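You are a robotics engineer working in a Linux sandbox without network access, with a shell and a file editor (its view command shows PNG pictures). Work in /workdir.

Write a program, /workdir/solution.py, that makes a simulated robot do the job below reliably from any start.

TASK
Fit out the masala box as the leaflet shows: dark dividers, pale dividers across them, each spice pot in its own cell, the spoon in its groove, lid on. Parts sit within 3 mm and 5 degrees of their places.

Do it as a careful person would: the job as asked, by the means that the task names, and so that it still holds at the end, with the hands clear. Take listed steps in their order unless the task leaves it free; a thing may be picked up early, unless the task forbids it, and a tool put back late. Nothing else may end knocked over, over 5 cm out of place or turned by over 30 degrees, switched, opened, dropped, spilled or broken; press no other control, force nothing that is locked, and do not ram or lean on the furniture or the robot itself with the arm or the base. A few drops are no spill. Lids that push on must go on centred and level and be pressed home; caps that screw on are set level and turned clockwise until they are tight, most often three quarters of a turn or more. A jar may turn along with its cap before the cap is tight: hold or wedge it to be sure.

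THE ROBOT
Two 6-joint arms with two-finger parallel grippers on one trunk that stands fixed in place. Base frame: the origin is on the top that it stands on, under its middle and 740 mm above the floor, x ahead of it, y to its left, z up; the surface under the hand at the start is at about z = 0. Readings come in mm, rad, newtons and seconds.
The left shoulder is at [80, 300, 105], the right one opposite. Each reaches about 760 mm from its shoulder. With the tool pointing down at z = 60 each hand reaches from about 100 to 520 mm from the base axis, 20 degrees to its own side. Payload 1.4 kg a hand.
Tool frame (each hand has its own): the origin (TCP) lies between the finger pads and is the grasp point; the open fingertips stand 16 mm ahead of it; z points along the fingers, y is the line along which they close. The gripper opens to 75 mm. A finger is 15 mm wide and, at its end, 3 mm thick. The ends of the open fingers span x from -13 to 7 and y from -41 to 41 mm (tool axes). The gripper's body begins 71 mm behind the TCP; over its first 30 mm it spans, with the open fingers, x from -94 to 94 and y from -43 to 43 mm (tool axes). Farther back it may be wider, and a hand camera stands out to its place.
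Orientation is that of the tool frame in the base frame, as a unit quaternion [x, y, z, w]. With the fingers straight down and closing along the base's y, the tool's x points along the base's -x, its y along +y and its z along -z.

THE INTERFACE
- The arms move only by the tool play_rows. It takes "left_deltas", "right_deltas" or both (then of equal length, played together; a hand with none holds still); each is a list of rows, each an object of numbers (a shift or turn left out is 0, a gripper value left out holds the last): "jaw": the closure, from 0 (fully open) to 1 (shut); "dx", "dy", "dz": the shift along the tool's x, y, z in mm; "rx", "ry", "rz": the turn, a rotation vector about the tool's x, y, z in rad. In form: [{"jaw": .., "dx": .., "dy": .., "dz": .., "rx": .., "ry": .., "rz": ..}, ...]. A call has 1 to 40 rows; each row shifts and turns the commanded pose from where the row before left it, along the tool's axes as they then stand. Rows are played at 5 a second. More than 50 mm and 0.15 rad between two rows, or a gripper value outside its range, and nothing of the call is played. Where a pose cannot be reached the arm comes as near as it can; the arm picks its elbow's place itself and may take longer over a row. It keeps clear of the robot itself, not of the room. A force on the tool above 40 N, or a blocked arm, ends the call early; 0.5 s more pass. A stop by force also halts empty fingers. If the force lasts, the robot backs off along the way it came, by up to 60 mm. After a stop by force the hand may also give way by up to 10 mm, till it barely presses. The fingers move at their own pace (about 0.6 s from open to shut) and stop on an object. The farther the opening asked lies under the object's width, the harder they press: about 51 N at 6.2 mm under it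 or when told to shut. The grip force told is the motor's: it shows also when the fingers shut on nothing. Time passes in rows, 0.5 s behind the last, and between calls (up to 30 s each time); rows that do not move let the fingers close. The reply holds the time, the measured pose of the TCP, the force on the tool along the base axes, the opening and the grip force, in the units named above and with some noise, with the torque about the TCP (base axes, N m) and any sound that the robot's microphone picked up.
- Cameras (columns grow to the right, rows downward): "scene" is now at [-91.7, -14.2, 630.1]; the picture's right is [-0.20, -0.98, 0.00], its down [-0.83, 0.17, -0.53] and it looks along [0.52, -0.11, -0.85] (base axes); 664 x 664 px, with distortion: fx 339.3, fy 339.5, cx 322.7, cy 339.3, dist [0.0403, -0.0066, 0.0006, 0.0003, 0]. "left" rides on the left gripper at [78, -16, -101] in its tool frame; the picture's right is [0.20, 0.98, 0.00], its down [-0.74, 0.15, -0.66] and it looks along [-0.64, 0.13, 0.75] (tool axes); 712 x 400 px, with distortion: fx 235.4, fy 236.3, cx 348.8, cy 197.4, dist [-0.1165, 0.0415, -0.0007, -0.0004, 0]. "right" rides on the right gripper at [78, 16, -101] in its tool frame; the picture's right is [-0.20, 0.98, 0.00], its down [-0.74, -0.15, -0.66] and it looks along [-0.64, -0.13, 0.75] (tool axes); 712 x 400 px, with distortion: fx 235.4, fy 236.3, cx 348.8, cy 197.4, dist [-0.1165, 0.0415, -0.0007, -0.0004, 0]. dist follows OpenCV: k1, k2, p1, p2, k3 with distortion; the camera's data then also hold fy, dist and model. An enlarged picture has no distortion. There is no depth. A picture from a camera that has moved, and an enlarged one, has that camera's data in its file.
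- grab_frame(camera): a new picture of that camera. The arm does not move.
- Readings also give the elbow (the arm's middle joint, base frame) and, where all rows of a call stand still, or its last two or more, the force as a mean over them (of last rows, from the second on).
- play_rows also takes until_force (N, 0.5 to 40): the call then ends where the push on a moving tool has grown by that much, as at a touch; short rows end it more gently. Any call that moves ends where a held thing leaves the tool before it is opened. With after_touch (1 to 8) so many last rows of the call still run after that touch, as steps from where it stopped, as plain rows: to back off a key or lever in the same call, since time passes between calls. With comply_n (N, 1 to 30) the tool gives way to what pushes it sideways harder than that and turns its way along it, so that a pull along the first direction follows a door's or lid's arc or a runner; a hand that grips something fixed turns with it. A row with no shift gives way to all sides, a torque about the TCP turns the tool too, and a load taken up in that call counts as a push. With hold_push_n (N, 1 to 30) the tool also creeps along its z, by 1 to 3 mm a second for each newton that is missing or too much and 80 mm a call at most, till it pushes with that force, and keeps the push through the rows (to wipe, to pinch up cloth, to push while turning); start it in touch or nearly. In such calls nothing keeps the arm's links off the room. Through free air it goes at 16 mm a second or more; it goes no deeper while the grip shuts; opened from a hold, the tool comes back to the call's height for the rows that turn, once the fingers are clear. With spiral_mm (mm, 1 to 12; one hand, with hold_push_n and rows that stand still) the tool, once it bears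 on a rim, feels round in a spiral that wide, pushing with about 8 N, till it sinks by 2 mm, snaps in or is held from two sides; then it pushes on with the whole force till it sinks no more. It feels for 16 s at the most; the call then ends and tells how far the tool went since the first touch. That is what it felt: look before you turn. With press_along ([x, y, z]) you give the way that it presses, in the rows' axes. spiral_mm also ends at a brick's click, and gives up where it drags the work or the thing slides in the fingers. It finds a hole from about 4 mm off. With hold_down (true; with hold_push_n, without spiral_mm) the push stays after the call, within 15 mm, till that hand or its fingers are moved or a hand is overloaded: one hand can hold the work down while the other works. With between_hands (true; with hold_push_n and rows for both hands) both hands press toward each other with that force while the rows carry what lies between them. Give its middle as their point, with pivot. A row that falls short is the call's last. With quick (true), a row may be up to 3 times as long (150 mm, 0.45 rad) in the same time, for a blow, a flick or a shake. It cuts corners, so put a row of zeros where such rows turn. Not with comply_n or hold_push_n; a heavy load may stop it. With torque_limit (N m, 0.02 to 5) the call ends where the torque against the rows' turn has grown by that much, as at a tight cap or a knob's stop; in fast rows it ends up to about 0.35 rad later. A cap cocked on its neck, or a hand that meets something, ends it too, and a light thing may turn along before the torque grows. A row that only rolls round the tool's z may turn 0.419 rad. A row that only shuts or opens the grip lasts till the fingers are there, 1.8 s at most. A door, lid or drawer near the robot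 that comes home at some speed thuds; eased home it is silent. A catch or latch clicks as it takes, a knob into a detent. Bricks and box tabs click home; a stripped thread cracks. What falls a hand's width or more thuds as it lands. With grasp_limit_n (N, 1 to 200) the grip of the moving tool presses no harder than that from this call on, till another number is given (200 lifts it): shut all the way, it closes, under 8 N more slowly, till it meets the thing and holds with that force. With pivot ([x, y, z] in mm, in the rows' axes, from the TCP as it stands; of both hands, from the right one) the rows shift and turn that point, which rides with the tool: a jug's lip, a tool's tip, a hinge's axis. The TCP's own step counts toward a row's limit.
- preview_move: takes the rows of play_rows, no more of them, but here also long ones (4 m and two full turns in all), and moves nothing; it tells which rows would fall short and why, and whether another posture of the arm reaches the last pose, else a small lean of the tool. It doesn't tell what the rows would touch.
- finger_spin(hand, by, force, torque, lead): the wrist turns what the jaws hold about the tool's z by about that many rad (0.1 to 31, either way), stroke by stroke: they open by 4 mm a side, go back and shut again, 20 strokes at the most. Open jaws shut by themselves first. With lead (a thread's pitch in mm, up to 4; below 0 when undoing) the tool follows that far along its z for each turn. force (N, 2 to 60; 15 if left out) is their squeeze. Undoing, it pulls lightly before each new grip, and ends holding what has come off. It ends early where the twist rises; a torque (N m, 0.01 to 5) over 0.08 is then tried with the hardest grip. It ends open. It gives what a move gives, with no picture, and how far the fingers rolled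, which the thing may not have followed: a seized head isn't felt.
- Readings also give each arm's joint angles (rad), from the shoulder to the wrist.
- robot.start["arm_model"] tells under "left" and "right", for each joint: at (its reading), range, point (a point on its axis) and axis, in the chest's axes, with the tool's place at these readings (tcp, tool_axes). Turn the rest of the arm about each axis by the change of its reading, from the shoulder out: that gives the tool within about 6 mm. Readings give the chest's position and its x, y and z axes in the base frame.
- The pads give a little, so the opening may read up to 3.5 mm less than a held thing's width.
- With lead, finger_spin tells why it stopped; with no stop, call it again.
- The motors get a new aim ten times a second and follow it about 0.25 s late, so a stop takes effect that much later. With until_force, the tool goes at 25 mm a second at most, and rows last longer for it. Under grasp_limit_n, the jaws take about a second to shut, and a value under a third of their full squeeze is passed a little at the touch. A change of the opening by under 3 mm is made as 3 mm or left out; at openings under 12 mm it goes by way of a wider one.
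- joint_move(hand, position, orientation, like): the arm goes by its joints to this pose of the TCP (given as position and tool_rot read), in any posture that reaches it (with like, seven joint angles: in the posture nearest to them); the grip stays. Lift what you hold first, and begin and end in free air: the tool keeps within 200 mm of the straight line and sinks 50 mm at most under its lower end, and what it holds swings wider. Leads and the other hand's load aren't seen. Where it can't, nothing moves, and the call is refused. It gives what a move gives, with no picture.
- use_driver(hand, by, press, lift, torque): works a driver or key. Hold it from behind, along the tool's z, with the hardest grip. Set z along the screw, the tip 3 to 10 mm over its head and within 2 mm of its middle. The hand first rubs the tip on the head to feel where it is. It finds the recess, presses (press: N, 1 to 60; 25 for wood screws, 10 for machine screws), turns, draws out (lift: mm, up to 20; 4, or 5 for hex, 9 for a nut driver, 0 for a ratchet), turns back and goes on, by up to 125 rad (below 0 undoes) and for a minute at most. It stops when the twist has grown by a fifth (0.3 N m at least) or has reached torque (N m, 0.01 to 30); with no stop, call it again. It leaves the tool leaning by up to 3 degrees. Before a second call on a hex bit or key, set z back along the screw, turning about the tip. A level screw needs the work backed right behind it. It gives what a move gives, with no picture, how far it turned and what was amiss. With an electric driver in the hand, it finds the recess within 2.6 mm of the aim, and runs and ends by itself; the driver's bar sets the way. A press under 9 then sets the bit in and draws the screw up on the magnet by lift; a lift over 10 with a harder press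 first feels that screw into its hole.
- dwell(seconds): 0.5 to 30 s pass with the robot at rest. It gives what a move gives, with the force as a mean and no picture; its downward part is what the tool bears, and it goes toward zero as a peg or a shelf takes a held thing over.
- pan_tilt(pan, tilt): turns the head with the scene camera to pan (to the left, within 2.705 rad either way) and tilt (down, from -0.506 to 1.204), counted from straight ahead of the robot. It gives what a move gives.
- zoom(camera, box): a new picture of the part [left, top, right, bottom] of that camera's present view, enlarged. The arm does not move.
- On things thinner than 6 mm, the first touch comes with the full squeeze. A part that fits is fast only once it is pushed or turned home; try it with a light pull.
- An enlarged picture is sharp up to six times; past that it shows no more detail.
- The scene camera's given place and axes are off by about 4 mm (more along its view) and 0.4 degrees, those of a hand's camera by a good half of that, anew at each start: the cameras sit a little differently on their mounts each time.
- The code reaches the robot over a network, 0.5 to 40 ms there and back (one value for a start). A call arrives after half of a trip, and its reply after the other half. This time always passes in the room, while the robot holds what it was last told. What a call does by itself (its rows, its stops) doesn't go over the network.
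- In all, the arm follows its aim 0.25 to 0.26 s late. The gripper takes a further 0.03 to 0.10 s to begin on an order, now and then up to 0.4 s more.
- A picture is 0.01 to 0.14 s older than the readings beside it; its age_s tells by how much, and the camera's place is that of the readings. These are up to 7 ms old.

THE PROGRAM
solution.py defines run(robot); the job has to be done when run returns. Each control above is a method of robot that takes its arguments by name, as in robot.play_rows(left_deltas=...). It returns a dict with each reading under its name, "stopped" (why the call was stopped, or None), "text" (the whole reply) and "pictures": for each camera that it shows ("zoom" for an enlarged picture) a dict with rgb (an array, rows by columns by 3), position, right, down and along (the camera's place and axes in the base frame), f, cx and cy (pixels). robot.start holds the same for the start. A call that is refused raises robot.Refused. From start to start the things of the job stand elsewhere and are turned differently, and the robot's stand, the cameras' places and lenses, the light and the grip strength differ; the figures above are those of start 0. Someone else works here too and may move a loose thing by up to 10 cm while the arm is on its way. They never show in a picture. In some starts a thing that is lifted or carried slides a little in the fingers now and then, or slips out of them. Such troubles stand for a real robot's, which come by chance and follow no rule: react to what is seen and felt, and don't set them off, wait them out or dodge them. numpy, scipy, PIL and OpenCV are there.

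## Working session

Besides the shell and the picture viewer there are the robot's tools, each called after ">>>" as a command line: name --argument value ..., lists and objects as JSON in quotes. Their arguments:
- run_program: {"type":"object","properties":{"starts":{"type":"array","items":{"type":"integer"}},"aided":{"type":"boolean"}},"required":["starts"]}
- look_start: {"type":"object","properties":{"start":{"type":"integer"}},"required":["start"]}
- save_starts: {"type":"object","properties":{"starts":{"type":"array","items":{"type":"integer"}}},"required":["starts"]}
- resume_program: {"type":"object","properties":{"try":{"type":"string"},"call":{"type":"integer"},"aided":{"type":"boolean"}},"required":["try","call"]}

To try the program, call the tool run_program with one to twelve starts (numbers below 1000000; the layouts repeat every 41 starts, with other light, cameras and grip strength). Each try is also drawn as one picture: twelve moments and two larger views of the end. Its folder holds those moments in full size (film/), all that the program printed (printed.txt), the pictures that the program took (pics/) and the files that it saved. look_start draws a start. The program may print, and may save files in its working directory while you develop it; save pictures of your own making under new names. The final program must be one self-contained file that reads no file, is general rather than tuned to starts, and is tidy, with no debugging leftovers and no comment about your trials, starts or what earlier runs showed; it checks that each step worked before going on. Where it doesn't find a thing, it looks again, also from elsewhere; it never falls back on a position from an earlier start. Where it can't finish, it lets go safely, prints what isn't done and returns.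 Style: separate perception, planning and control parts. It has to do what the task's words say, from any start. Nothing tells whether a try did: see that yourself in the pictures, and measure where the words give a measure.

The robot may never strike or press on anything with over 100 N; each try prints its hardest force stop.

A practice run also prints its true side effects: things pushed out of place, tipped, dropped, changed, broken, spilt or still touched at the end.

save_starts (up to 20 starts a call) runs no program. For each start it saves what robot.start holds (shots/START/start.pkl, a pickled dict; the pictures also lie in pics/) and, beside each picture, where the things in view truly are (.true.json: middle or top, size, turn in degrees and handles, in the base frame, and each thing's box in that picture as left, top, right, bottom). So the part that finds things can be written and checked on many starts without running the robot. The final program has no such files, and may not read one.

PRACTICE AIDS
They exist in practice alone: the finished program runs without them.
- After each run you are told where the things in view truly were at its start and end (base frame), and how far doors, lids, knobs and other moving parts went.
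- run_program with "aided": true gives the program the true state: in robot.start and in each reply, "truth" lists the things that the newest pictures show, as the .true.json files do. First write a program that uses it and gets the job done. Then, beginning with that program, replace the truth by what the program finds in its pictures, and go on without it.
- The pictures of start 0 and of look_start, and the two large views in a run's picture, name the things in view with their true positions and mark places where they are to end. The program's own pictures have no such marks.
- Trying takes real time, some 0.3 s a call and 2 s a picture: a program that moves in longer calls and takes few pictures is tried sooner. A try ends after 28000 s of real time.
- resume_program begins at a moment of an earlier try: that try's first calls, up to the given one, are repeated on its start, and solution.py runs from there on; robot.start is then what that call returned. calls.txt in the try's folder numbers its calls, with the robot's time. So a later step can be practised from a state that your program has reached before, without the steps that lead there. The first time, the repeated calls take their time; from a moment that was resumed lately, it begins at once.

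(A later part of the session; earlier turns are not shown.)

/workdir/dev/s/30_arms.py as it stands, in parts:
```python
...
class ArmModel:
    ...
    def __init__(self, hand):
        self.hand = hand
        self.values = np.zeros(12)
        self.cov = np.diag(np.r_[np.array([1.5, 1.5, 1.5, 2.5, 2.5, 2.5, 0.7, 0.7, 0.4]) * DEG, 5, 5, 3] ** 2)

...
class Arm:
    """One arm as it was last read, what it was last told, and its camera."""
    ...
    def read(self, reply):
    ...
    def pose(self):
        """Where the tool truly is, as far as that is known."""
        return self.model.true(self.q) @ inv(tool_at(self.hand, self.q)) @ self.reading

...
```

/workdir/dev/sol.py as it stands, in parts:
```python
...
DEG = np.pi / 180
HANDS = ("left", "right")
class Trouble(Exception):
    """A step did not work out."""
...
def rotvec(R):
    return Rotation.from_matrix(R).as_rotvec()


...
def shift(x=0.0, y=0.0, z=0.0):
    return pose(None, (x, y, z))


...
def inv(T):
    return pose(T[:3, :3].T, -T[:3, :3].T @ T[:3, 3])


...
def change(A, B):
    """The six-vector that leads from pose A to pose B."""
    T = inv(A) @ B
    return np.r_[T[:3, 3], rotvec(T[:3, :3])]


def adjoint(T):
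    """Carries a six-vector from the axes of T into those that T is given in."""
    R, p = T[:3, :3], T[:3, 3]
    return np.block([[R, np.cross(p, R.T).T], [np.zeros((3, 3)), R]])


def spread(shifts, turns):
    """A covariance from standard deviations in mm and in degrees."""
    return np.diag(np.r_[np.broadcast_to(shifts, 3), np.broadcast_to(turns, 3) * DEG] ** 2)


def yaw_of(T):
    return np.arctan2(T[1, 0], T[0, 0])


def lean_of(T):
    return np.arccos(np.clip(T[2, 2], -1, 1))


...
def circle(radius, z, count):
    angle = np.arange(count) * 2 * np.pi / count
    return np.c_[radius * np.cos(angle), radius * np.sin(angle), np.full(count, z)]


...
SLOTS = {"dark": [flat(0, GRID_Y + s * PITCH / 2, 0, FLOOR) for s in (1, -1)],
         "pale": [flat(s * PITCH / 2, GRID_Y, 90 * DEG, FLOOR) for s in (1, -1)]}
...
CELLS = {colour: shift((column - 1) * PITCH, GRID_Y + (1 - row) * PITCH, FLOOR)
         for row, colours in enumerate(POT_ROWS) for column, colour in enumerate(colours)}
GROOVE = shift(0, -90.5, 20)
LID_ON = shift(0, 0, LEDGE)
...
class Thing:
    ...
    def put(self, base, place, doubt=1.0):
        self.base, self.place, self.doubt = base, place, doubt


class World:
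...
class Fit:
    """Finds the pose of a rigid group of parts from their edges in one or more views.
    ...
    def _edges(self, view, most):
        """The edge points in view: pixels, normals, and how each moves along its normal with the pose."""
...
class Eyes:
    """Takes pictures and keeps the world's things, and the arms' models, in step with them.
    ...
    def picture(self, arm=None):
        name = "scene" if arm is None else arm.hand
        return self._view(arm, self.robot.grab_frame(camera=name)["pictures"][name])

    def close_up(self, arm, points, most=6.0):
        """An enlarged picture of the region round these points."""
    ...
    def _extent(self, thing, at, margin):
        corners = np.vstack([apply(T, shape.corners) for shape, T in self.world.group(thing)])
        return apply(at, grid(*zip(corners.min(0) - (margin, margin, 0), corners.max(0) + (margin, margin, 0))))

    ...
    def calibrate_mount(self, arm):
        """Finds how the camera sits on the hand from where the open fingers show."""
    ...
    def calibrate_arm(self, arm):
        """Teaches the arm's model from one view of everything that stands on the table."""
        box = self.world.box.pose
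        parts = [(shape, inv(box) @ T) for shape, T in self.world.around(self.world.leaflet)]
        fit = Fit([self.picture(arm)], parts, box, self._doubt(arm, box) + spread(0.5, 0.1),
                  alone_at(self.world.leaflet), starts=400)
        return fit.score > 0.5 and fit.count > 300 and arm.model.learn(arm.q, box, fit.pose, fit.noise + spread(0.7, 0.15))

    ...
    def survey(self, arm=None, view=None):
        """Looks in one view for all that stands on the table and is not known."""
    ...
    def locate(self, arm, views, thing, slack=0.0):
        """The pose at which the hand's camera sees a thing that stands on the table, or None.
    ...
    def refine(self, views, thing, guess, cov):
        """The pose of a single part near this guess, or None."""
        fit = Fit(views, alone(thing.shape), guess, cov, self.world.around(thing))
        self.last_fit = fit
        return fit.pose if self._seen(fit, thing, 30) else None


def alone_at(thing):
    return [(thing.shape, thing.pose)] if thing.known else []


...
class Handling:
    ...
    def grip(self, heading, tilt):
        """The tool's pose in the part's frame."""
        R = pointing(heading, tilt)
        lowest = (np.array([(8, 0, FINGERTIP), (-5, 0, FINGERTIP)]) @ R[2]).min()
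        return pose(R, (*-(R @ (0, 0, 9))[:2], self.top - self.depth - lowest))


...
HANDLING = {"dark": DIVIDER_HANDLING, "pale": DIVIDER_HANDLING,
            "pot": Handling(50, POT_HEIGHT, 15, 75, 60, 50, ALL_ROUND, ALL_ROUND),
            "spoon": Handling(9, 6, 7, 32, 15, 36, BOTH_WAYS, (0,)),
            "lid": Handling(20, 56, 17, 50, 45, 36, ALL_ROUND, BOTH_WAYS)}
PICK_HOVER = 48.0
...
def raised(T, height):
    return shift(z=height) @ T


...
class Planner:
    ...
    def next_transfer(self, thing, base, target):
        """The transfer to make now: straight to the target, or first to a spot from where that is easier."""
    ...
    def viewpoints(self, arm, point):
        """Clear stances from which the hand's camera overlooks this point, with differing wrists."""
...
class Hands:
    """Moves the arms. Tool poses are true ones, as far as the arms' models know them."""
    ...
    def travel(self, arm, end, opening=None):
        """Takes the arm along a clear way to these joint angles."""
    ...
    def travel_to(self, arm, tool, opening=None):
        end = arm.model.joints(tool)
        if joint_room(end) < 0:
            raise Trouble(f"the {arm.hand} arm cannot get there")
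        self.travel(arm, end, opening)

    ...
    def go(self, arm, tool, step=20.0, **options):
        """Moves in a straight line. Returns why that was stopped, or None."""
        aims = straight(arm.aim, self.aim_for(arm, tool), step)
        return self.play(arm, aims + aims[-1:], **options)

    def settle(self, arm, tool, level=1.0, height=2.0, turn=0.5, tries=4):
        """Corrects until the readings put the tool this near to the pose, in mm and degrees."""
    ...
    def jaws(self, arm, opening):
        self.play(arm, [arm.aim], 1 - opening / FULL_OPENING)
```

```bash
cd /workdir/dev; cat > s/80_job.py <<'EOF'


# ======================================================================================
# The job
# ======================================================================================

class Job:
    def __init__(self, robot):
        self.robot, self.world = robot, World()
        self.arms = {hand: Arm(hand, robot.start) for hand in HANDS}
        self.eyes = Eyes(robot, self.arms, self.world)
        self.planner = Planner(self.world, self.arms)
        self.hands = Hands(robot, self.arms, self.planner)

    # ---- getting to know the table ----

    def prepare(self):
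        for arm in self.arms.values():
            self.eyes.calibrate_mount(arm)
        self.eyes.survey(view=self.eyes.first_view)
        self.park()
        self.find(self.world.things)

    def park(self):
        for arm in sorted(self.arms.values(), key=lambda arm: arm.pose[2, 3]):
            if not arm.parked:
                self.hands.travel(arm, arm.park)

    def find(self, things):
        if not all(thing.known for thing in things):
            self.eyes.survey()

    def calibrate(self, arm):
        if not arm.calibrated:
            done = 0
            for q in self.planner.viewpoints(arm, self.world.box.pose[:3, 3]):
                self.hands.travel(arm, q)
                done += self.eyes.calibrate_arm(arm)
                if done == 3:
                    break
            arm.calibrated = True

    # ---- taking ----

    def sight(self, arm, thing):
        """Where the hand's camera sees a thing that it hovers over."""
        stand = thing.base or thing
        small = stand.kind in ("pot", "rest")
        view = self.eyes.close_up(arm, self.eyes._extent(stand, stand.pose, 20)) if small else self.eyes.picture(arm)
        seen = self.eyes.locate(arm, [view], stand)
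        if seen is None:
            raise Trouble(f"the {thing.name} is not where it was")
        return seen if stand is thing else seen @ thing.place

    def take(self, thing, transfer):
        arm, how = transfer.arm, HANDLING[thing.kind]
        self.hands.travel_to(arm, raised(thing.pose @ transfer.grip, PICK_HOVER), how.approach)
        at = self.sight(arm, thing)
        self.hands.settle(arm, raised(at @ transfer.grip, how.depth + 8), 1.5, 4, 1)
        at = self.sight(arm, thing)
        self.hands.settle(arm, at @ transfer.grip, 1.2, 1.8, 1)
        place = inv(arm.pose) @ at
        self.hands.jaws(arm, 0)
        if abs(arm.opening - how.width) > 4:
            raise Trouble(f"the fingers missed the {thing.name}")
        thing.put(arm, place, 2.0)
        self.hands.go(arm, raised(arm.pose, PICK_HOVER))

    # ---- setting down ----

    def measure(self, arm, thing, base):
        """Finds the held thing in the hand and the box under it; returns the box's pose."""
        views = [self.eyes.picture(arm)]
        self.eyes.refine_held(views, arm, thing)
        seen = self.eyes.locate(arm, views, base)
        if seen is None:
            raise Trouble(f"the {base.name} is not where it was")
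        return seen

    def line_up(self, thing, transfer, offset, level, turn, tries=4):
        """Holds the thing at this offset from its place; returns that place as the hand sees it."""
        arm = transfer.arm
        for attempt in range(tries + 1):
            goal = self.measure(arm, thing, transfer.base) @ transfer.target
            miss = change(goal @ offset, thing.pose)
            if attempt == tries or np.hypot(*miss[:2]) < level and abs(miss[2]) < 3 and np.abs(miss[3:]).max() < turn * DEG:
                return goal
            self.hands.go(arm, goal @ offset @ inv(thing.place))

    def let_go(self, thing, transfer):
        arm, how = transfer.arm, HANDLING[thing.kind]
        self.hands.jaws(arm, how.release)
        thing.put(transfer.base, transfer.target)
        self.hands.go(arm, raised(arm.pose, PICK_HOVER))

    def set_down(self, thing, transfer):
        arm, how = transfer.arm, HANDLING[thing.kind]
        self.hands.travel_to(arm, raised(transfer.goal @ inv(thing.place), how.hover + 10))
        if transfer.base is None:
            goal = transfer.goal
        else:
            goal = self.line_up(thing, transfer, shift(z=how.hover - 3), 0.8, 0.5 if thing.kind != "pot" else 2)
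        self.hands.go(arm, goal @ inv(thing.place), 8)
        self.hands.go(arm, goal @ inv(thing.place), 8)
        self.let_go(thing, transfer)

    def bring(self, thing, target):
        while thing.base is not self.world.box:
            transfer = self.planner.next_transfer(thing, self.world.box, target)
            self.calibrate(transfer.arm)
            self.take(thing, transfer)
            self.set_down(thing, transfer)

    def steps(self):
        world = self.world
        return [*((divider, SLOTS[divider.kind][i % 2]) for i, divider in enumerate(world.dividers)),
                *((world.pots[colour], cell) for colour, cell in CELLS.items()), (world.spoon, GROOVE), (world.lid, LID_ON)]


def run(robot):
    job = Job(robot)
    job.prepare()
    for thing, target in job.steps():
        job.bring(thing, target)
    job.park()
EOF
python3 - <<'EOF'
p='/workdir/dev/s/50_eyes.py';s=open(p).read()
s=s.replace('''

def alone_at(thing):''','''
    def refine_held(self, views, arm, thing):
        """Finds how a thing sits between the fingers."""
        guess = thing.pose
        carry = adjoint(inv(thing.place) @ shift(z=9))
        loose = thing.doubt
        cov = carry @ spread((loose, 0.5, loose), (0.3, loose, 0.3 if thing.kind != "lid" else loose)) @ carry.T
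        seen = self.refine(views, thing, guess, cov)
        if seen is not None:
            thing.put(arm, inv(arm.pose) @ seen, 1.0)
        return seen is not None


def alone_at(thing):''')
open(p,'w').write(s)
p='/workdir/dev/s/30_arms.py';s=open(p).read()
s=s.replace("DEG, 5, 5, 3] ** 2)","DEG, 7, 7, 3] ** 2)")
open(p,'w').write(s)
EOF
cat > hook.py <<'EOF'


# ---------------------------------- development harness ----------------------------------
import pickle, io, base64, time, traceback, sys, zlib
np.set_printoptions(precision=1, suppress=True, linewidth=200)
_LOG = []; _N = [0]; _JOB = [None]; _FITN = [0]; _SAVEFITS = [True]; _TRUTH = [None]
def log(*a):
    s = ' '.join(str(x) for x in a); _LOG.append(s)
def say(*a):
    log(*a); print(*a)
def v6(T):
    return np.r_[T[:3, 3], rotvec(T[:3, :3]) / DEG]
def xyz(T): return np.r_[T[:3, 3], yaw_of(T) / DEG, lean_of(T) / DEG]
_REC = []
class Proxy:
    def __init__(s, r): s._r = r; s.start = r.start; s.Refused = r.Refused
    def __getattr__(s, name):
        f = getattr(s._r, name)
        def call(**k):
            _N[0] += 1
            try: r = f(**k)
            except s._r.Refused as e:
                log(f'#{_N[0]} {name} REFUSED {e}'); raise
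            if r.get('truth'): _TRUTH[0] = r['truth']
            o = f"#{_N[0]} t={r.get('clock', 0):.1f} {name} "
            if name == 'play_rows':
                h = 'left' if 'left_deltas' in k else 'right'; rows = k[h + '_deltas']
                o += f"{h[0]} n={len(rows)} jaw={[round(x['jaw'],2) for x in rows if 'jaw' in x]} {dict((a,b) for a,b in k.items() if 'deltas' not in a) or ''} p={np.array(r[h+'_position'])} F={np.array(r[h+'_ft_force'])} op={r[h+'_opening']} g={r[h+'_grasp_force']}"
            elif name in ('zoom', 'grab_frame'): o += str(list(k.values()))
            if r.get('stopped'): o += ' STOPPED ' + str(r['stopped'])
            t = r.get('text', '')
            extra = [l for l in t.split('\n') if l and not any(l.startswith(p) for p in ('left_', 'right_', 'clock', 'chest', 'head pan'))]
            if name not in ('zoom', 'grab_frame') and extra: o += ' TXT ' + ' | '.join(extra)[:400]
            log(o)
            _REC.append((_N[0], name, k, {a: b for a, b in r.items() if a not in ('pictures', 'arm_model')}))
            return r
        return call
def _gam(im, g=0.6): return (255 * (im / 255.) ** g).astype(np.uint8)
def _draw(fit, k):
    v = fit.views[k]; im = _gam(np.clip(np.exp(v.logs) - 8, 0, 255)); im[v.covered > 0] //= 2
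    st = fit.random.bit_generator.state
    for p in fit._edges(v, 1500)[1]: cv2.circle(im, tuple((p * 16).astype(int)), 8, (0, 255, 0), -1, cv2.LINE_AA, 4)
    fit.random.bit_generator.state = st
    return im
_fit_init = Fit.__init__
_NAMES = {id(v): k for k, v in list(globals().items()) if isinstance(v, Shape)}
def _fit(s, views, parts, guess, cov, others=(), starts=120):
    _fit_init(s, views, parts, guess, cov, others, starts); _FITN[0] += 1
    nm = _NAMES.get(id(parts[0][0]), 'fing') + (f'+{len(parts)-1}' if len(parts) > 1 else '')
    log(f'   fit{_FITN[0]} {nm} sc={s.score:.2f} n={s.count} moved={v6(inv(guess) @ s.pose)} at={xyz(s.pose)}')
    if _SAVEFITS[0]:
        ims = [_draw(s, k) for k in range(len(views))]
        if len({i.shape[1] for i in ims}) == 1: cv2.imwrite(f'f{_FITN[0]:04d}_{nm}.jpg', np.vstack(ims)[:, :, ::-1], [1, 80])
Fit.__init__ = _fit
def _trace(cls, name):
    f = getattr(cls, name)
    def g(s, *a, **k):
        log(f'>> {name} ' + ' '.join(getattr(x, 'name', getattr(x, 'hand', '')) if not isinstance(x, Transfer) else f'[{x.arm.hand} tilt {np.degrees(np.arcsin(-x.grip[2,0])):.0f} cost {x.cost:.1f}]' for x in a))
        return f(s, *a, **k)
    setattr(cls, name, g)
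for _n, _f in list(vars(Job).items()):
    if callable(_f) and not _n.startswith('_') and _n not in ('measure', 'steps', 'sight'): _trace(Job, _n)
_tinit = Trouble.__init__
def _tr(s, *a): log('!! TROUBLE', *a); _tinit(s, *a)
Trouble.__init__ = _tr
_SH = {k: v for k, v in list(globals().items()) if isinstance(v, Shape)}
class _P(pickle.Pickler):
    def persistent_id(s, o):
        if isinstance(o, Proxy): return 'robot'
        if isinstance(o, Shape): return _NAMES.get(id(o))
        if isinstance(o, (View, Fit)): return 'none'
        if isinstance(o, type) and o.__module__ == Job.__module__: return 'cls:' + o.__name__
class _U(pickle.Unpickler):
    def persistent_load(s, i):
        if i == 'robot': return s.robot
        if i == 'none': return None
        return globals()[i[4:]] if i.startswith('cls:') else _SH[i]
def checkpoint(job, tag=''):
    b = io.BytesIO(); _P(b).dump(job); open(f'state_{_N[0]}.bin', 'wb').write(b.getvalue()); log(f'== checkpoint call {_N[0]} {tag}')
def restore(robot, text, n):
    u = _U(io.BytesIO(zlib.decompress(base64.b64decode(text)))); u.robot = robot; _N[0] = n; return u.load()
def truth(name):
    return [t for t in (_TRUTH[0] or []) if name in t['name']]
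_run = run
def run(robot):
    t0 = time.time(); r = Proxy(robot)
    try: globals().get('experiment', _run)(r)
    except BaseException: say(traceback.format_exc()[-900:])
    open('log.txt', 'w').write('\n'.join(_LOG) + '\n'); pickle.dump(_REC, open('rec.pkl', 'wb'))
    print(f'calls {_N[0]} real {time.time() - t0:.0f}s')
EOF
cat > mk.py <<'EOF'
# usage: mk.py [experiment.py] [run_dir call]   -> writes /workdir/solution.py (development build)
import sys,glob,base64,zlib
src=''.join(open(f).read() for f in sorted(glob.glob('/workdir/dev/s/*.py')))
open('/workdir/dev/sol.py','w').write(src)
out=src+open('/workdir/dev/hook.py').read()
if len(sys.argv)>1: out+='\n'+open(sys.argv[1]).read()
if len(sys.argv)>3:
    b=open(f'/workdir/runs/{sys.argv[2]}/state_{sys.argv[3]}.bin','rb').read()
    out+=f"\nSTATE={base64.b64encode(zlib.compress(b)).decode()!r},{sys.argv[3]}\n"
compile(out,'s','exec');open('/workdir/solution.py','w').write(out)
EOF
cat > x/j1.py <<'EOF'
def experiment(robot):
    job = Job(robot); job.prepare()
    for t in job.world.things: log(t.name, xyz(t.pose) if t.known else None)
    checkpoint(job, 'surveyed')
    for thing, target in job.steps()[:1]:
        tr = job.planner.next_transfer(thing, job.world.box, target)
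        job.calibrate(tr.arm); checkpoint(job, 'calibrated')
        job.take(thing, tr); job.tr = tr; checkpoint(job, 'taken')
        job.hands.travel_to(tr.arm, raised(tr.goal @ inv(thing.place), 48))
        job.line_up(thing, tr, shift(z=35), 0.5, 0.4)
        checkpoint(job, 'lined')
EOF
python3 mk.py x/j1.py
```

```text
(no output)
```

>>> run_program --starts '[8]' --aided true

```text
start 8: the program ran to its end; ended at 52 s after 46 calls; force stops 0; side effects: masala low1 is still touched; picture: runs/010_start8/film.png
truly, at the start (base frame, mm): wooden masala box middle [428.0, -52.0, 17.0], turned -93.0 degrees; dark divider middle [429.0, 161.0, 19.0], turned -2.0 degrees; pale divider middle [427.0, 105.0, 19.0], turned -2.0 degrees; dark divider middle [428.0, 133.0, 19.0], turned -2.0 degrees; pale divider middle [426.0, 77.0, 19.0], turned -2.0 degrees; yellow turmeric pot middle [250.0, -260.0, 21.0], turned 113.0 degrees; red chilli pot middle [526.0, 243.0, 21.0], turned 79.0 degrees; green cardamom pot middle [231.0, -383.0, 21.0], turned -96.0 degrees; black mustard pot middle [269.0, 420.0, 21.0], turned -159.0 degrees; white salt pot middle [408.0, 385.0, 21.0], turned 4.0 degrees; brown cumin pot middle [149.0, -192.0, 21.0], turned -122.0 degrees; orange mace pot middle [417.0, 217.0, 21.0], turned -2.0 degrees; pink rose petal pot middle [125.0, 99.0, 21.0], turned -112.0 degrees; beige sesame pot middle [269.0, 126.0, 21.0], turned 12.0 degrees; little wooden spice spoon middle [247.0, -96.0, 16.0], turned -124.0 degrees; glazed masala box lid middle [405.0, -294.0, 28.0], turned -4.0 degrees
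truly, at the end (base frame, mm): wooden masala box middle [428.0, -52.0, 17.0], turned -93.0 degrees; dark divider middle [480.0, -46.0, 69.0], turned -92.0 degrees; pale divider middle [427.0, 106.0, 19.0], turned -2.0 degrees; dark divider middle [428.0, 134.0, 19.0], turned -2.0 degrees; pale divider middle [426.0, 78.0, 19.0], turned -2.0 degrees; yellow turmeric pot middle [250.0, -260.0, 21.0], turned 113.0 degrees; green cardamom pot middle [231.0, -383.0, 21.0], turned -96.0 degrees; black mustard pot middle [269.0, 420.0, 21.0], turned -159.0 degrees; white salt pot middle [408.0, 385.0, 21.0], turned 4.0 degrees; brown cumin pot middle [149.0, -192.0, 21.0], turned -122.0 degrees; orange mace pot middle [417.0, 217.0, 21.0], turned -2.0 degrees; pink rose petal pot middle [125.0, 99.0, 21.0], turned -112.0 degrees; beige sesame pot middle [269.0, 126.0, 21.0], turned 12.0 degrees; little wooden spice spoon middle [247.0, -96.0, 16.0], turned -124.0 degrees; glazed masala box lid middle [405.0, -294.0, 28.0], turned -4.0 degrees; leaflet middle [664.0, -50.0, 133.0], turned -90.0 degrees
Traceback (most recent call last):
  File "solution.py", line 1663, in run
    try: globals().get('experiment', _run)(r)
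         ~~~~~~~~~~~~~~~~~~~~~~~~~~~~~~~~~^^^
  File "solution.py", line 1677, in experiment
    job.line_up(thing, tr, shift(z=35), 0.5, 0.4)
    ~~~~~~~~~~~^^^^^^^^^^^^^^^^^^^^^^^^^^^^^^^^^^
  File "solution.py", line 1635, in g
    return f(s, *a, **k)
  File "solution.py", line 1535, in line_up
    goal = self.measure(arm, thing, transfer.base) @ transfer.target
           ~~~~~~~~~~~~^^^^^^^^^^^^^^^^^^^^^^^^^^^
  File "solution.py", line 1528, in measure
    raise Trouble(f"the {base.name} is not where it was")
<run_path>.Trouble: the box is not where it was

calls 46 real 63s
```

```bash
cd /workdir/runs/010_start8; cut -c1-260 log.txt; ls
```

```text
>> prepare 
#1 t=0.0 grab_frame ['left']
#2 t=0.0 zoom ['left', [211, 135, 472, 282]]
   fit1 fing sc=0.36 n=336 moved=[-0.7 -0.3 -1.7 -0.2 -0.4  0. ] at=[399.7 296.2 118.7 180.  179.6]
#3 t=0.0 grab_frame ['right']
#4 t=0.0 zoom ['right', [223, 135, 484, 282]]
   fit2 fing sc=0.71 n=336 moved=[-1.5  0.6  3.   0.2  0.3 -0.2] at=[ 400.5 -295.9  116.  -179.8  178.1]
#5 t=0.0 zoom ['scene', [284, 239, 406, 361]]
   fit3 BOX sc=0.80 n=1369 moved=[-0.2 -8.9 -1.2 -0.   0.4 -2.5] at=[427.1 -45.8  -1.2 -92.5   0.4]
   fit4 BOX sc=0.32 n=1346 moved=[ 0.4 17.8  8.7  0.5 -0.4 -2.5] at=[436.4 -28.2   8.7  -2.5   0.6]
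   fit5 BOX sc=0.56 n=1365 moved=[ 0.1  8.7 -1.3 -0.  -0.3 -2.6] at=[427.3 -45.9  -1.3  87.4   0.3]
   fit6 BOX sc=0.37 n=1349 moved=[  0.6 -18.   10.3  -0.1   0.   -2.5] at=[435.4 -28.   10.3 177.5   0.1]
   fit7 LEAFLET sc=0.87 n=234 moved=[-12.5   0.1   1.6  -0.1   0.    0.5] at=[563.9 -45.9   7.6   0.5  30. ]
#6 t=0.0 zoom ['scene', [381, 231, 532, 382]]
   fit8 LID sc=0.76 n=958 moved=[ 4.3  0.1  0.5 -0.1 -0.1  2.8] at=[ 404.7 -291.7    0.5  176.8    0.2]
#7 t=0.0 zoom ['scene', [211, 246, 322, 357]]
   fit9 RACK+4 sc=0.76 n=1500 moved=[-1.2 -2.7 -0.1  0.1  0.1 -1.4] at=[425.8 122.3  -0.1  -1.4   0.1]
#8 t=0.0 zoom ['scene', [313, 314, 424, 424]]
   fit10 SPOON_REST+1 sc=0.52 n=468 moved=[ 2.2  1.6 -0.   0.1 -0.  -3.3] at=[246.7 -94.3  -0.   56.7   0.1]
   fit11 SPOON_REST+1 sc=0.71 n=455 moved=[-2.2 -1.7  0.1 -0.1  0.  -3.2] at=[ 246.7  -94.2    0.1 -123.2    0.1]
#9 t=0.0 zoom ['scene', [194, 288, 326, 420]]
   fit12 POT sc=0.75 n=270 moved=[-4.   0.1  0.9  0.   0.   0. ] at=[267.  128.1   0.9   0.    0.1]
#10 t=0.0 zoom ['scene', [357, 343, 490, 476]]
   fit13 POT sc=0.78 n=270 moved=[-2.6  2.8  1.1  0.1  0.   0. ] at=[ 148.4 -190.2    1.1    0.     0.1]
#11 t=0.0 zoom ['scene', [199, 357, 332, 489]]
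   fit14 POT sc=0.73 n=270 moved=[ 1.7 -1.   0.4 -0.   0.1 -0. ] at=[122.7 100.    0.4  -0.    0.1]
#12 t=0.0 zoom ['scene', [88, 237, 220, 370]]
   fit15 POT sc=0.75 n=272 moved=[-2.  -2.5  2.1  0.1 -0.  -0. ] at=[404.  386.5   2.1  -0.    0.1]
#13 t=0.0 zoom ['scene', [157, 201, 290, 334]]
   fit16 POT sc=0.77 n=272 moved=[-2.6 -2.1  0.5  0.  -0.1 -0. ] at=[523.4 245.9   0.5  -0.    0.1]
#14 t=0.0 zoom ['scene', [161, 235, 294, 368]]
   fit17 POT sc=0.77 n=272 moved=[-1.3 -1.3  1.   0.  -0.  -0. ] at=[413.7 219.7   1.   -0.    0. ]
#15 t=0.0 zoom ['scene', [312, 314, 445, 447]]
   fit18 POT sc=0.12 n=270 moved=[-4.  -0.7 -0.1 -0.   0.  -0. ] at=[ 207.  -112.7   -0.1   -0.     0. ]
#16 t=0.0 zoom ['scene', [291, 302, 423, 435]]
   fit19 POT sc=0.13 n=269 moved=[-1.7 -5.1  0.1  0.  -0.  -0. ] at=[236.3 -75.1   0.1  -0.    0. ]
#17 t=0.0 zoom ['scene', [530, 503, 663, 636]]
   fit20 POT sc=0.10 n=263 moved=[-6.1  4.  -0.2  0.  -0.1 -0. ] at=[ -95.1 -462.    -0.2   -0.     0.1]
#18 t=0.0 zoom ['scene', [0, 500, 132, 633]]
   fit21 POT sc=0.09 n=263 moved=[-6.3 -3.1 -0.2  0.   0.1  0. ] at=[-98.3 430.9  -0.2   0.    0.1]
#19 t=0.0 zoom ['scene', [530, 288, 663, 420]]
   fit22 POT sc=0.06 n=263 moved=[-0.7 -3.1  0.3  0.  -0.  -0. ] at=[ 279.3 -670.1    0.3   -0.     0. ]
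#20 t=0.0 zoom ['scene', [381, 298, 514, 431]]
   fit23 POT sc=0.69 n=272 moved=[-0.9  1.3  0.5 -0.1 -0.1  0. ] at=[ 249.1 -257.7    0.5    0.     0.1]
#21 t=0.0 zoom ['scene', [340, 275, 473, 407]]
   fit24 POT sc=0.14 n=270 moved=[-6.8 -6.1 -0.1 -0.1 -0.  -0. ] at=[ 300.2 -187.1   -0.1   -0.     0.1]
#22 t=0.0 zoom ['scene', [0, 325, 132, 458]]
   fit25 POT sc=0.13 n=272 moved=[ 1.5  1.   0.3 -0.  -0.  -0. ] at=[185.5 582.    0.3  -0.    0. ]
>> park 
#23 t=12.9 joint_move 
#24 t=16.8 play_rows l n=17 jaw=[]  p=[317.4 297.2 505.2] F=[-0.3  0.8  2.9] op=75.1 g=0.0 TXT left joints allow a turn about the tool's z of: [1.92, -1.92]
#25 t=17.6 joint_move 
#26 t=21.7 play_rows r n=18 jaw=[]  p=[ 316.3 -298.2  505.6] F=[-0.1 -1.8 -2.4] op=75.1 g=0.0 TXT right joints allow a turn about the tool's z of: [1.92, -1.92]
>> find 
#27 t=0.0 grab_frame ['scene']
#28 t=0.0 zoom ['scene', [50, 289, 183, 422]]
   fit26 POT sc=0.76 n=272 moved=[ 0.6 -3.4  1.  -0.   0.  -0. ] at=[265.6 421.6   1.   -0.    0. ]
#29 t=0.0 zoom ['scene', [446, 306, 578, 439]]
   fit27 POT sc=0.82 n=272 moved=[-1.2  3.9  1.2  0.  -0.   0. ] at=[ 230.8 -381.1    1.2    0.     0. ]
leaflet [563.9 -45.9   0.    0.4  30. ]
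box [426.8 -49.4   0.  -92.5   0. ]
lid [ 404.7 -291.7    0.   176.8    0. ]
divider rack [425.8 122.3   0.   -1.4   0. ]
spoon rest [ 246.7  -94.2    0.  -123.2    0. ]
spoon [ 246.7  -94.2   12.  -123.2    0. ]
dark divider [426.9 164.2   6.   -1.4   0. ]
dark divider [426.2 136.2   6.   -1.4   0. ]
pale divider [425.5 108.3   6.   -1.4   0. ]
pale divider [424.8  80.3   6.   -1.4   0. ]
yellow pot [ 249.1 -257.7    0.     0.     0. ]
red pot [523.4 245.9   0.   -0.    0. ]
green pot [ 230.8 -381.1    0.     0.     0. ]
black pot [265.6 421.6   0.   -0.    0. ]
white pot [404.  386.5   0.   -0.    0. ]
brown pot [ 148.4 -190.2    0.     0.     0. ]
orange pot [413.7 219.7   0.   -0.    0. ]
pink pot [122.7 100.    0.   -0.    0. ]
beige pot [267.  128.1   0.    0.    0. ]
== checkpoint call 29 surveyed
>> calibrate left
#30 t=28.5 play_rows l n=17 jaw=[]  p=[333.3  41.5 201.5] F=[ 3.5 -3.5  2.8] op=75.1 g=0.0 TXT left joints allow a turn about the tool's z of: [2.094, -2.094]
#31 t=0.0 grab_frame ['left']
   fit28 BOX+17 sc=0.60 n=1500 moved=[15.1 16.5 11.1  2.4 -1.9  3.4] at=[442.7 -65.2  11.1 -89.2   3.1]
#32 t=31.5 play_rows l n=10 jaw=[]  p=[364.  -43.5 155.2] F=[-2.3  3.9 -2.8] op=75.1 g=0.1 TXT left joints allow a turn about the tool's z of: [2.967, -1.047]
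#33 t=0.0 grab_frame ['left']
   fit29 BOX+17 sc=0.59 n=1500 moved=[ 0.   0.4 -0.  -0.1 -0.1 -0.1] at=[427.2 -49.5  -0.  -92.6   0.2]
#34 t=35.8 play_rows l n=17 jaw=[]  p=[405.8   4.6 152.5] F=[-8.2  8.1 -6.2] op=75.1 g=0.0 TXT left joints allow a turn about the tool's z of: [1.222, -2.793]
#35 t=0.0 grab_frame ['left']
   fit30 BOX+17 sc=0.63 n=1500 moved=[ 0.  -2.8 -1.  -0.  -0.  -0. ] at=[424.1 -49.3  -1.  -92.6   0. ]
== checkpoint call 35 calibrated
>> take dark divider [left tilt 36 cost 9.6]
#36 t=40.4 play_rows l n=19 jaw=[0.71]  p=[426.3 152.2  86.1] F=[-0.8  0.3 -1.2] op=22.5 g=0.1 TXT left joints allow a turn about the tool's z of: [2.618, -1.571]
#37 t=0.0 grab_frame ['left']
   fit31 RACK+4 sc=0.65 n=1191 moved=[ 2.2  2.8 -0.6  0.   0.2  0.7] at=[428.1 125.   -0.6  -0.8   0.2]
#38 t=41.7 play_rows l n=3 jaw=[]  p=[430.4 155.   69.3] F=[-0.2 -0.2  0.9] op=22.5 g=0.0 TXT left joints allow a turn about the tool's z of: [2.618, -1.571]
#39 t=42.6 play_rows l n=2 jaw=[]  p=[430.4 156.7  63.5] F=[ 3.2 -2.9 -0.7] op=22.5 g=0.0 TXT left joints allow a turn about the tool's z of: [2.618, -1.571]
#40 t=0.0 grab_frame ['left']
   fit32 RACK+4 sc=0.64 n=1215 moved=[ 0.2 -0.4 -0.9  0.1  0.1 -0.1] at=[427.6 123.9  -0.9  -0.9   0.1]
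#41 t=43.9 play_rows l n=3 jaw=[]  p=[431.7 155.6  42.4] F=[ 5.3 -4.9  1.1] op=22.5 g=0.0 TXT left joints allow a turn about the tool's z of: [2.618, -1.571]
#42 t=44.8 play_rows l n=2 jaw=[]  p=[430.2 155.1  39.4] F=[-0.7  1.3  0.4] op=22.5 g=0.0 TXT left joints allow a turn about the tool's z of: [2.618, -1.571]
#43 t=45.8 play_rows l n=1 jaw=[1.0]  p=[430.2 155.3  37.9] F=[-0.5  0.2 -0.1] op=3.1 g=53.1 TXT left joints allow a turn about the tool's z of: [2.618, -1.571]
#44 t=47.1 play_rows l n=4 jaw=[]  p=[428.1 155.2  79.8] F=[-1.   1.6 -2.8] op=3.1 g=53.2 TXT left joints allow a turn about the tool's z of: [2.618, -1.571]
== checkpoint call 44 taken
#45 t=51.6 play_rows l n=20 jaw=[]  p=[475.3 -55.3  86.7] F=[-4.5  2.5 -1.4] op=3.1 g=52.1 TXT left joints allow a turn about the tool's z of: [1.222, -2.967]
>> line_up dark divider [left tilt 36 cost 9.6]   
#46 t=0.0 grab_frame ['left']
   fit33 DARK sc=0.69 n=131 moved=[-0.2 -0.8  0.5 -0.1  0.2 -0.1] at=[473.1 -49.8  56.3 -92.1   0.4]
   fit34 BOX sc=0.49 n=749 moved=[ 1.  -5.5  1.7 -0.4  0.1 -0.1] at=[421.3 -50.2   1.7 -92.7   0.4]
!! TROUBLE the box is not where it was
Traceback (most recent call last):
  File "solution.py", line 1663, in run
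    try: globals().get('experiment', _run)(r)
         ~~~~~~~~~~~~~~~~~~~~~~~~~~~~~~~~~^^^
  File "solution.py", line 1677, in experiment
    job.line_up(thing, tr, shift(z=35), 0.5, 0.4)
    ~~~~~~~~~~~^^^^^^^^^^^^^^^^^^^^^^^^^^^^^^^^^^
  File "solution.py", line 1635, in g
    return f(s, *a, **k)
  File "solution.py", line 1535, in line_up
    goal = self.measure(arm, thing, transfer.base) @ transfer.target
           ~~~~~~~~~~~~^^^^^^^^^^^^^^^^^^^^^^^^^^^
  File "solution.py", line 1528, in measure
    raise Trouble(f"the {base.name} is not where it was")
<run_path>.Trouble: the box is not where it was

calls.txt
f0001_fing.jpg
f0002_fing.jpg
f0003_BOX.jpg
f0004_BOX.jpg
f0005_BOX.jpg
f0006_BOX.jpg
f0007_LEAFLET.jpg
f0008_LID.jpg
f0009_RACK+4.jpg
f0010_SPOON_REST+1.jpg
f0011_SPOON_REST+1.jpg
f0012_POT.jpg
f0013_POT.jpg
f0014_POT.jpg
f0015_POT.jpg
f0016_POT.jpg
f0017_POT.jpg
f0018_POT.jpg
f0019_POT.jpg
f0020_POT.jpg
f0021_POT.jpg
f0022_POT.jpg
f0023_POT.jpg
f0024_POT.jpg
f0025_POT.jpg
f0026_POT.jpg
f0027_POT.jpg
f0028_BOX+17.jpg
f0029_BOX+17.jpg
f0030_BOX+17.jpg
f0031_RACK+4.jpg
f0032_RACK+4.jpg
f0033_DARK.jpg
f0034_BOX.jpg
film
film.png
log.txt
pics
printed.txt
rec.pkl
solution.py
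state_29.bin
state_35.bin
state_44.bin
```

```bash
cd /workdir/runs/010_start8; cat > /workdir/dev/tl.py <<'EOF'
# tl.py out.png ncols scale files...
import sys,cv2,numpy as np
ims=[cv2.imread(f) for f in sys.argv[4:]];n=int(sys.argv[2]);sc=float(sys.argv[3])
for im,f in zip(ims,sys.argv[4:]): cv2.putText(im,f.split('/')[-1][:14],(5,18),0,0.55,(255,255,255),2)
H=max(i.shape[0] for i in ims);W=max(i.shape[1] for i in ims);o=np.zeros((H*((len(ims)+n-1)//n),W*n,3),np.uint8)
for k,i in enumerate(ims): o[k//n*H:k//n*H+i.shape[0],k%n*W:k%n*W+i.shape[1]]=i
cv2.imwrite(sys.argv[1],cv2.resize(o,None,fx=sc,fy=sc,interpolation=cv2.INTER_AREA if sc<1 else cv2.INTER_CUBIC))
EOF
python3 /workdir/dev/tl.py /workdir/dev/a.png 2 1 f0001* f0034* f0032* f0033*; cat calls.txt | head -8 | cut -c1-200; ls pics | head; python3 -c "
import pickle
R=pickle.load(open('rec.pkl','rb'))
print(R[-2][3]['text']); print([t for t in R[-1][3]['truth']][:3])"
```

```text
1 0.1 s grab_frame
2 0.2 s zoom
3 0.3 s grab_frame
4 0.4 s zoom
5 1.7 s zoom
6 3.8 s zoom
7 5.8 s zoom
8 7.6 s zoom
000_left.json
000_left.png
000_right.json
000_right.png
000_scene.json
000_scene.png
001_left.json
001_left.png
002_zoom.json
002_zoom.png
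clock: 51.6
left_position: [475.3, -55.3, 86.7]
left_tool_rot: [0.668, 0.673, -0.213, 0.236]
left_ft_force: [-4.5, 2.5, -1.4]
left_ft_torque: [-0.04, 0.01, 0.0]
left_opening: 3.1
left_grasp_force: 52.1
left_joint angles: [0.616, 0.867, 0.0, 0.798, 1.038, 1.08, -0.836]
left_elbow: [240.1, 172.1, 276.0]
right_position: [316.1, -298.0, 506.2]
right_tool_rot: [-0.002, 0.709, 0.003, 0.705]
right_ft_force: [-0.4, -1.2, -1.1]
right_ft_torque: [0.03, 0.04, 0.05]
right_opening: 75.1
right_grasp_force: 0.0
right_joint angles: [0.005, -0.52, 0.0, 1.288, 0.81, 1.569, 0.002]
right_elbow: [-51.0, -301.1, 334.2]
left joints allow a turn about the tool's z of: [1.222, -2.967]
chest position: [0.1, 0.1, 104.9]
chest axes: [[1.0, 0.0, 0.0], [0.0, 1.0, 0.0], [0.0, 0.0, 1.0]]
head pan, tilt: [0.005, 0.991]
[{'name': 'wooden masala box', 'centre': [428.0, -52.0, 17.0], 'size': [196.0, 228.0, 34.0], 'yaw': -93.0, 'tilt': 0, 'foot_top_z': [0.0, 34.0]}, {'name': 'dark divider', 'centre': [480.0, -46.0, 69.0], 'size': [175.0, 4.0, 26.0], 'yaw': -92.0, 'tilt': 1, 'foot_top_z': [55.0, 82.0]}, {'name': 'pale divider', 'centre': [427.0, 106.0, 19.0], 'size': [175.0, 4.0, 26.0], 'yaw': -2.0, 'tilt': 0, 'foot_top_z': [6.0, 32.0]}]
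```

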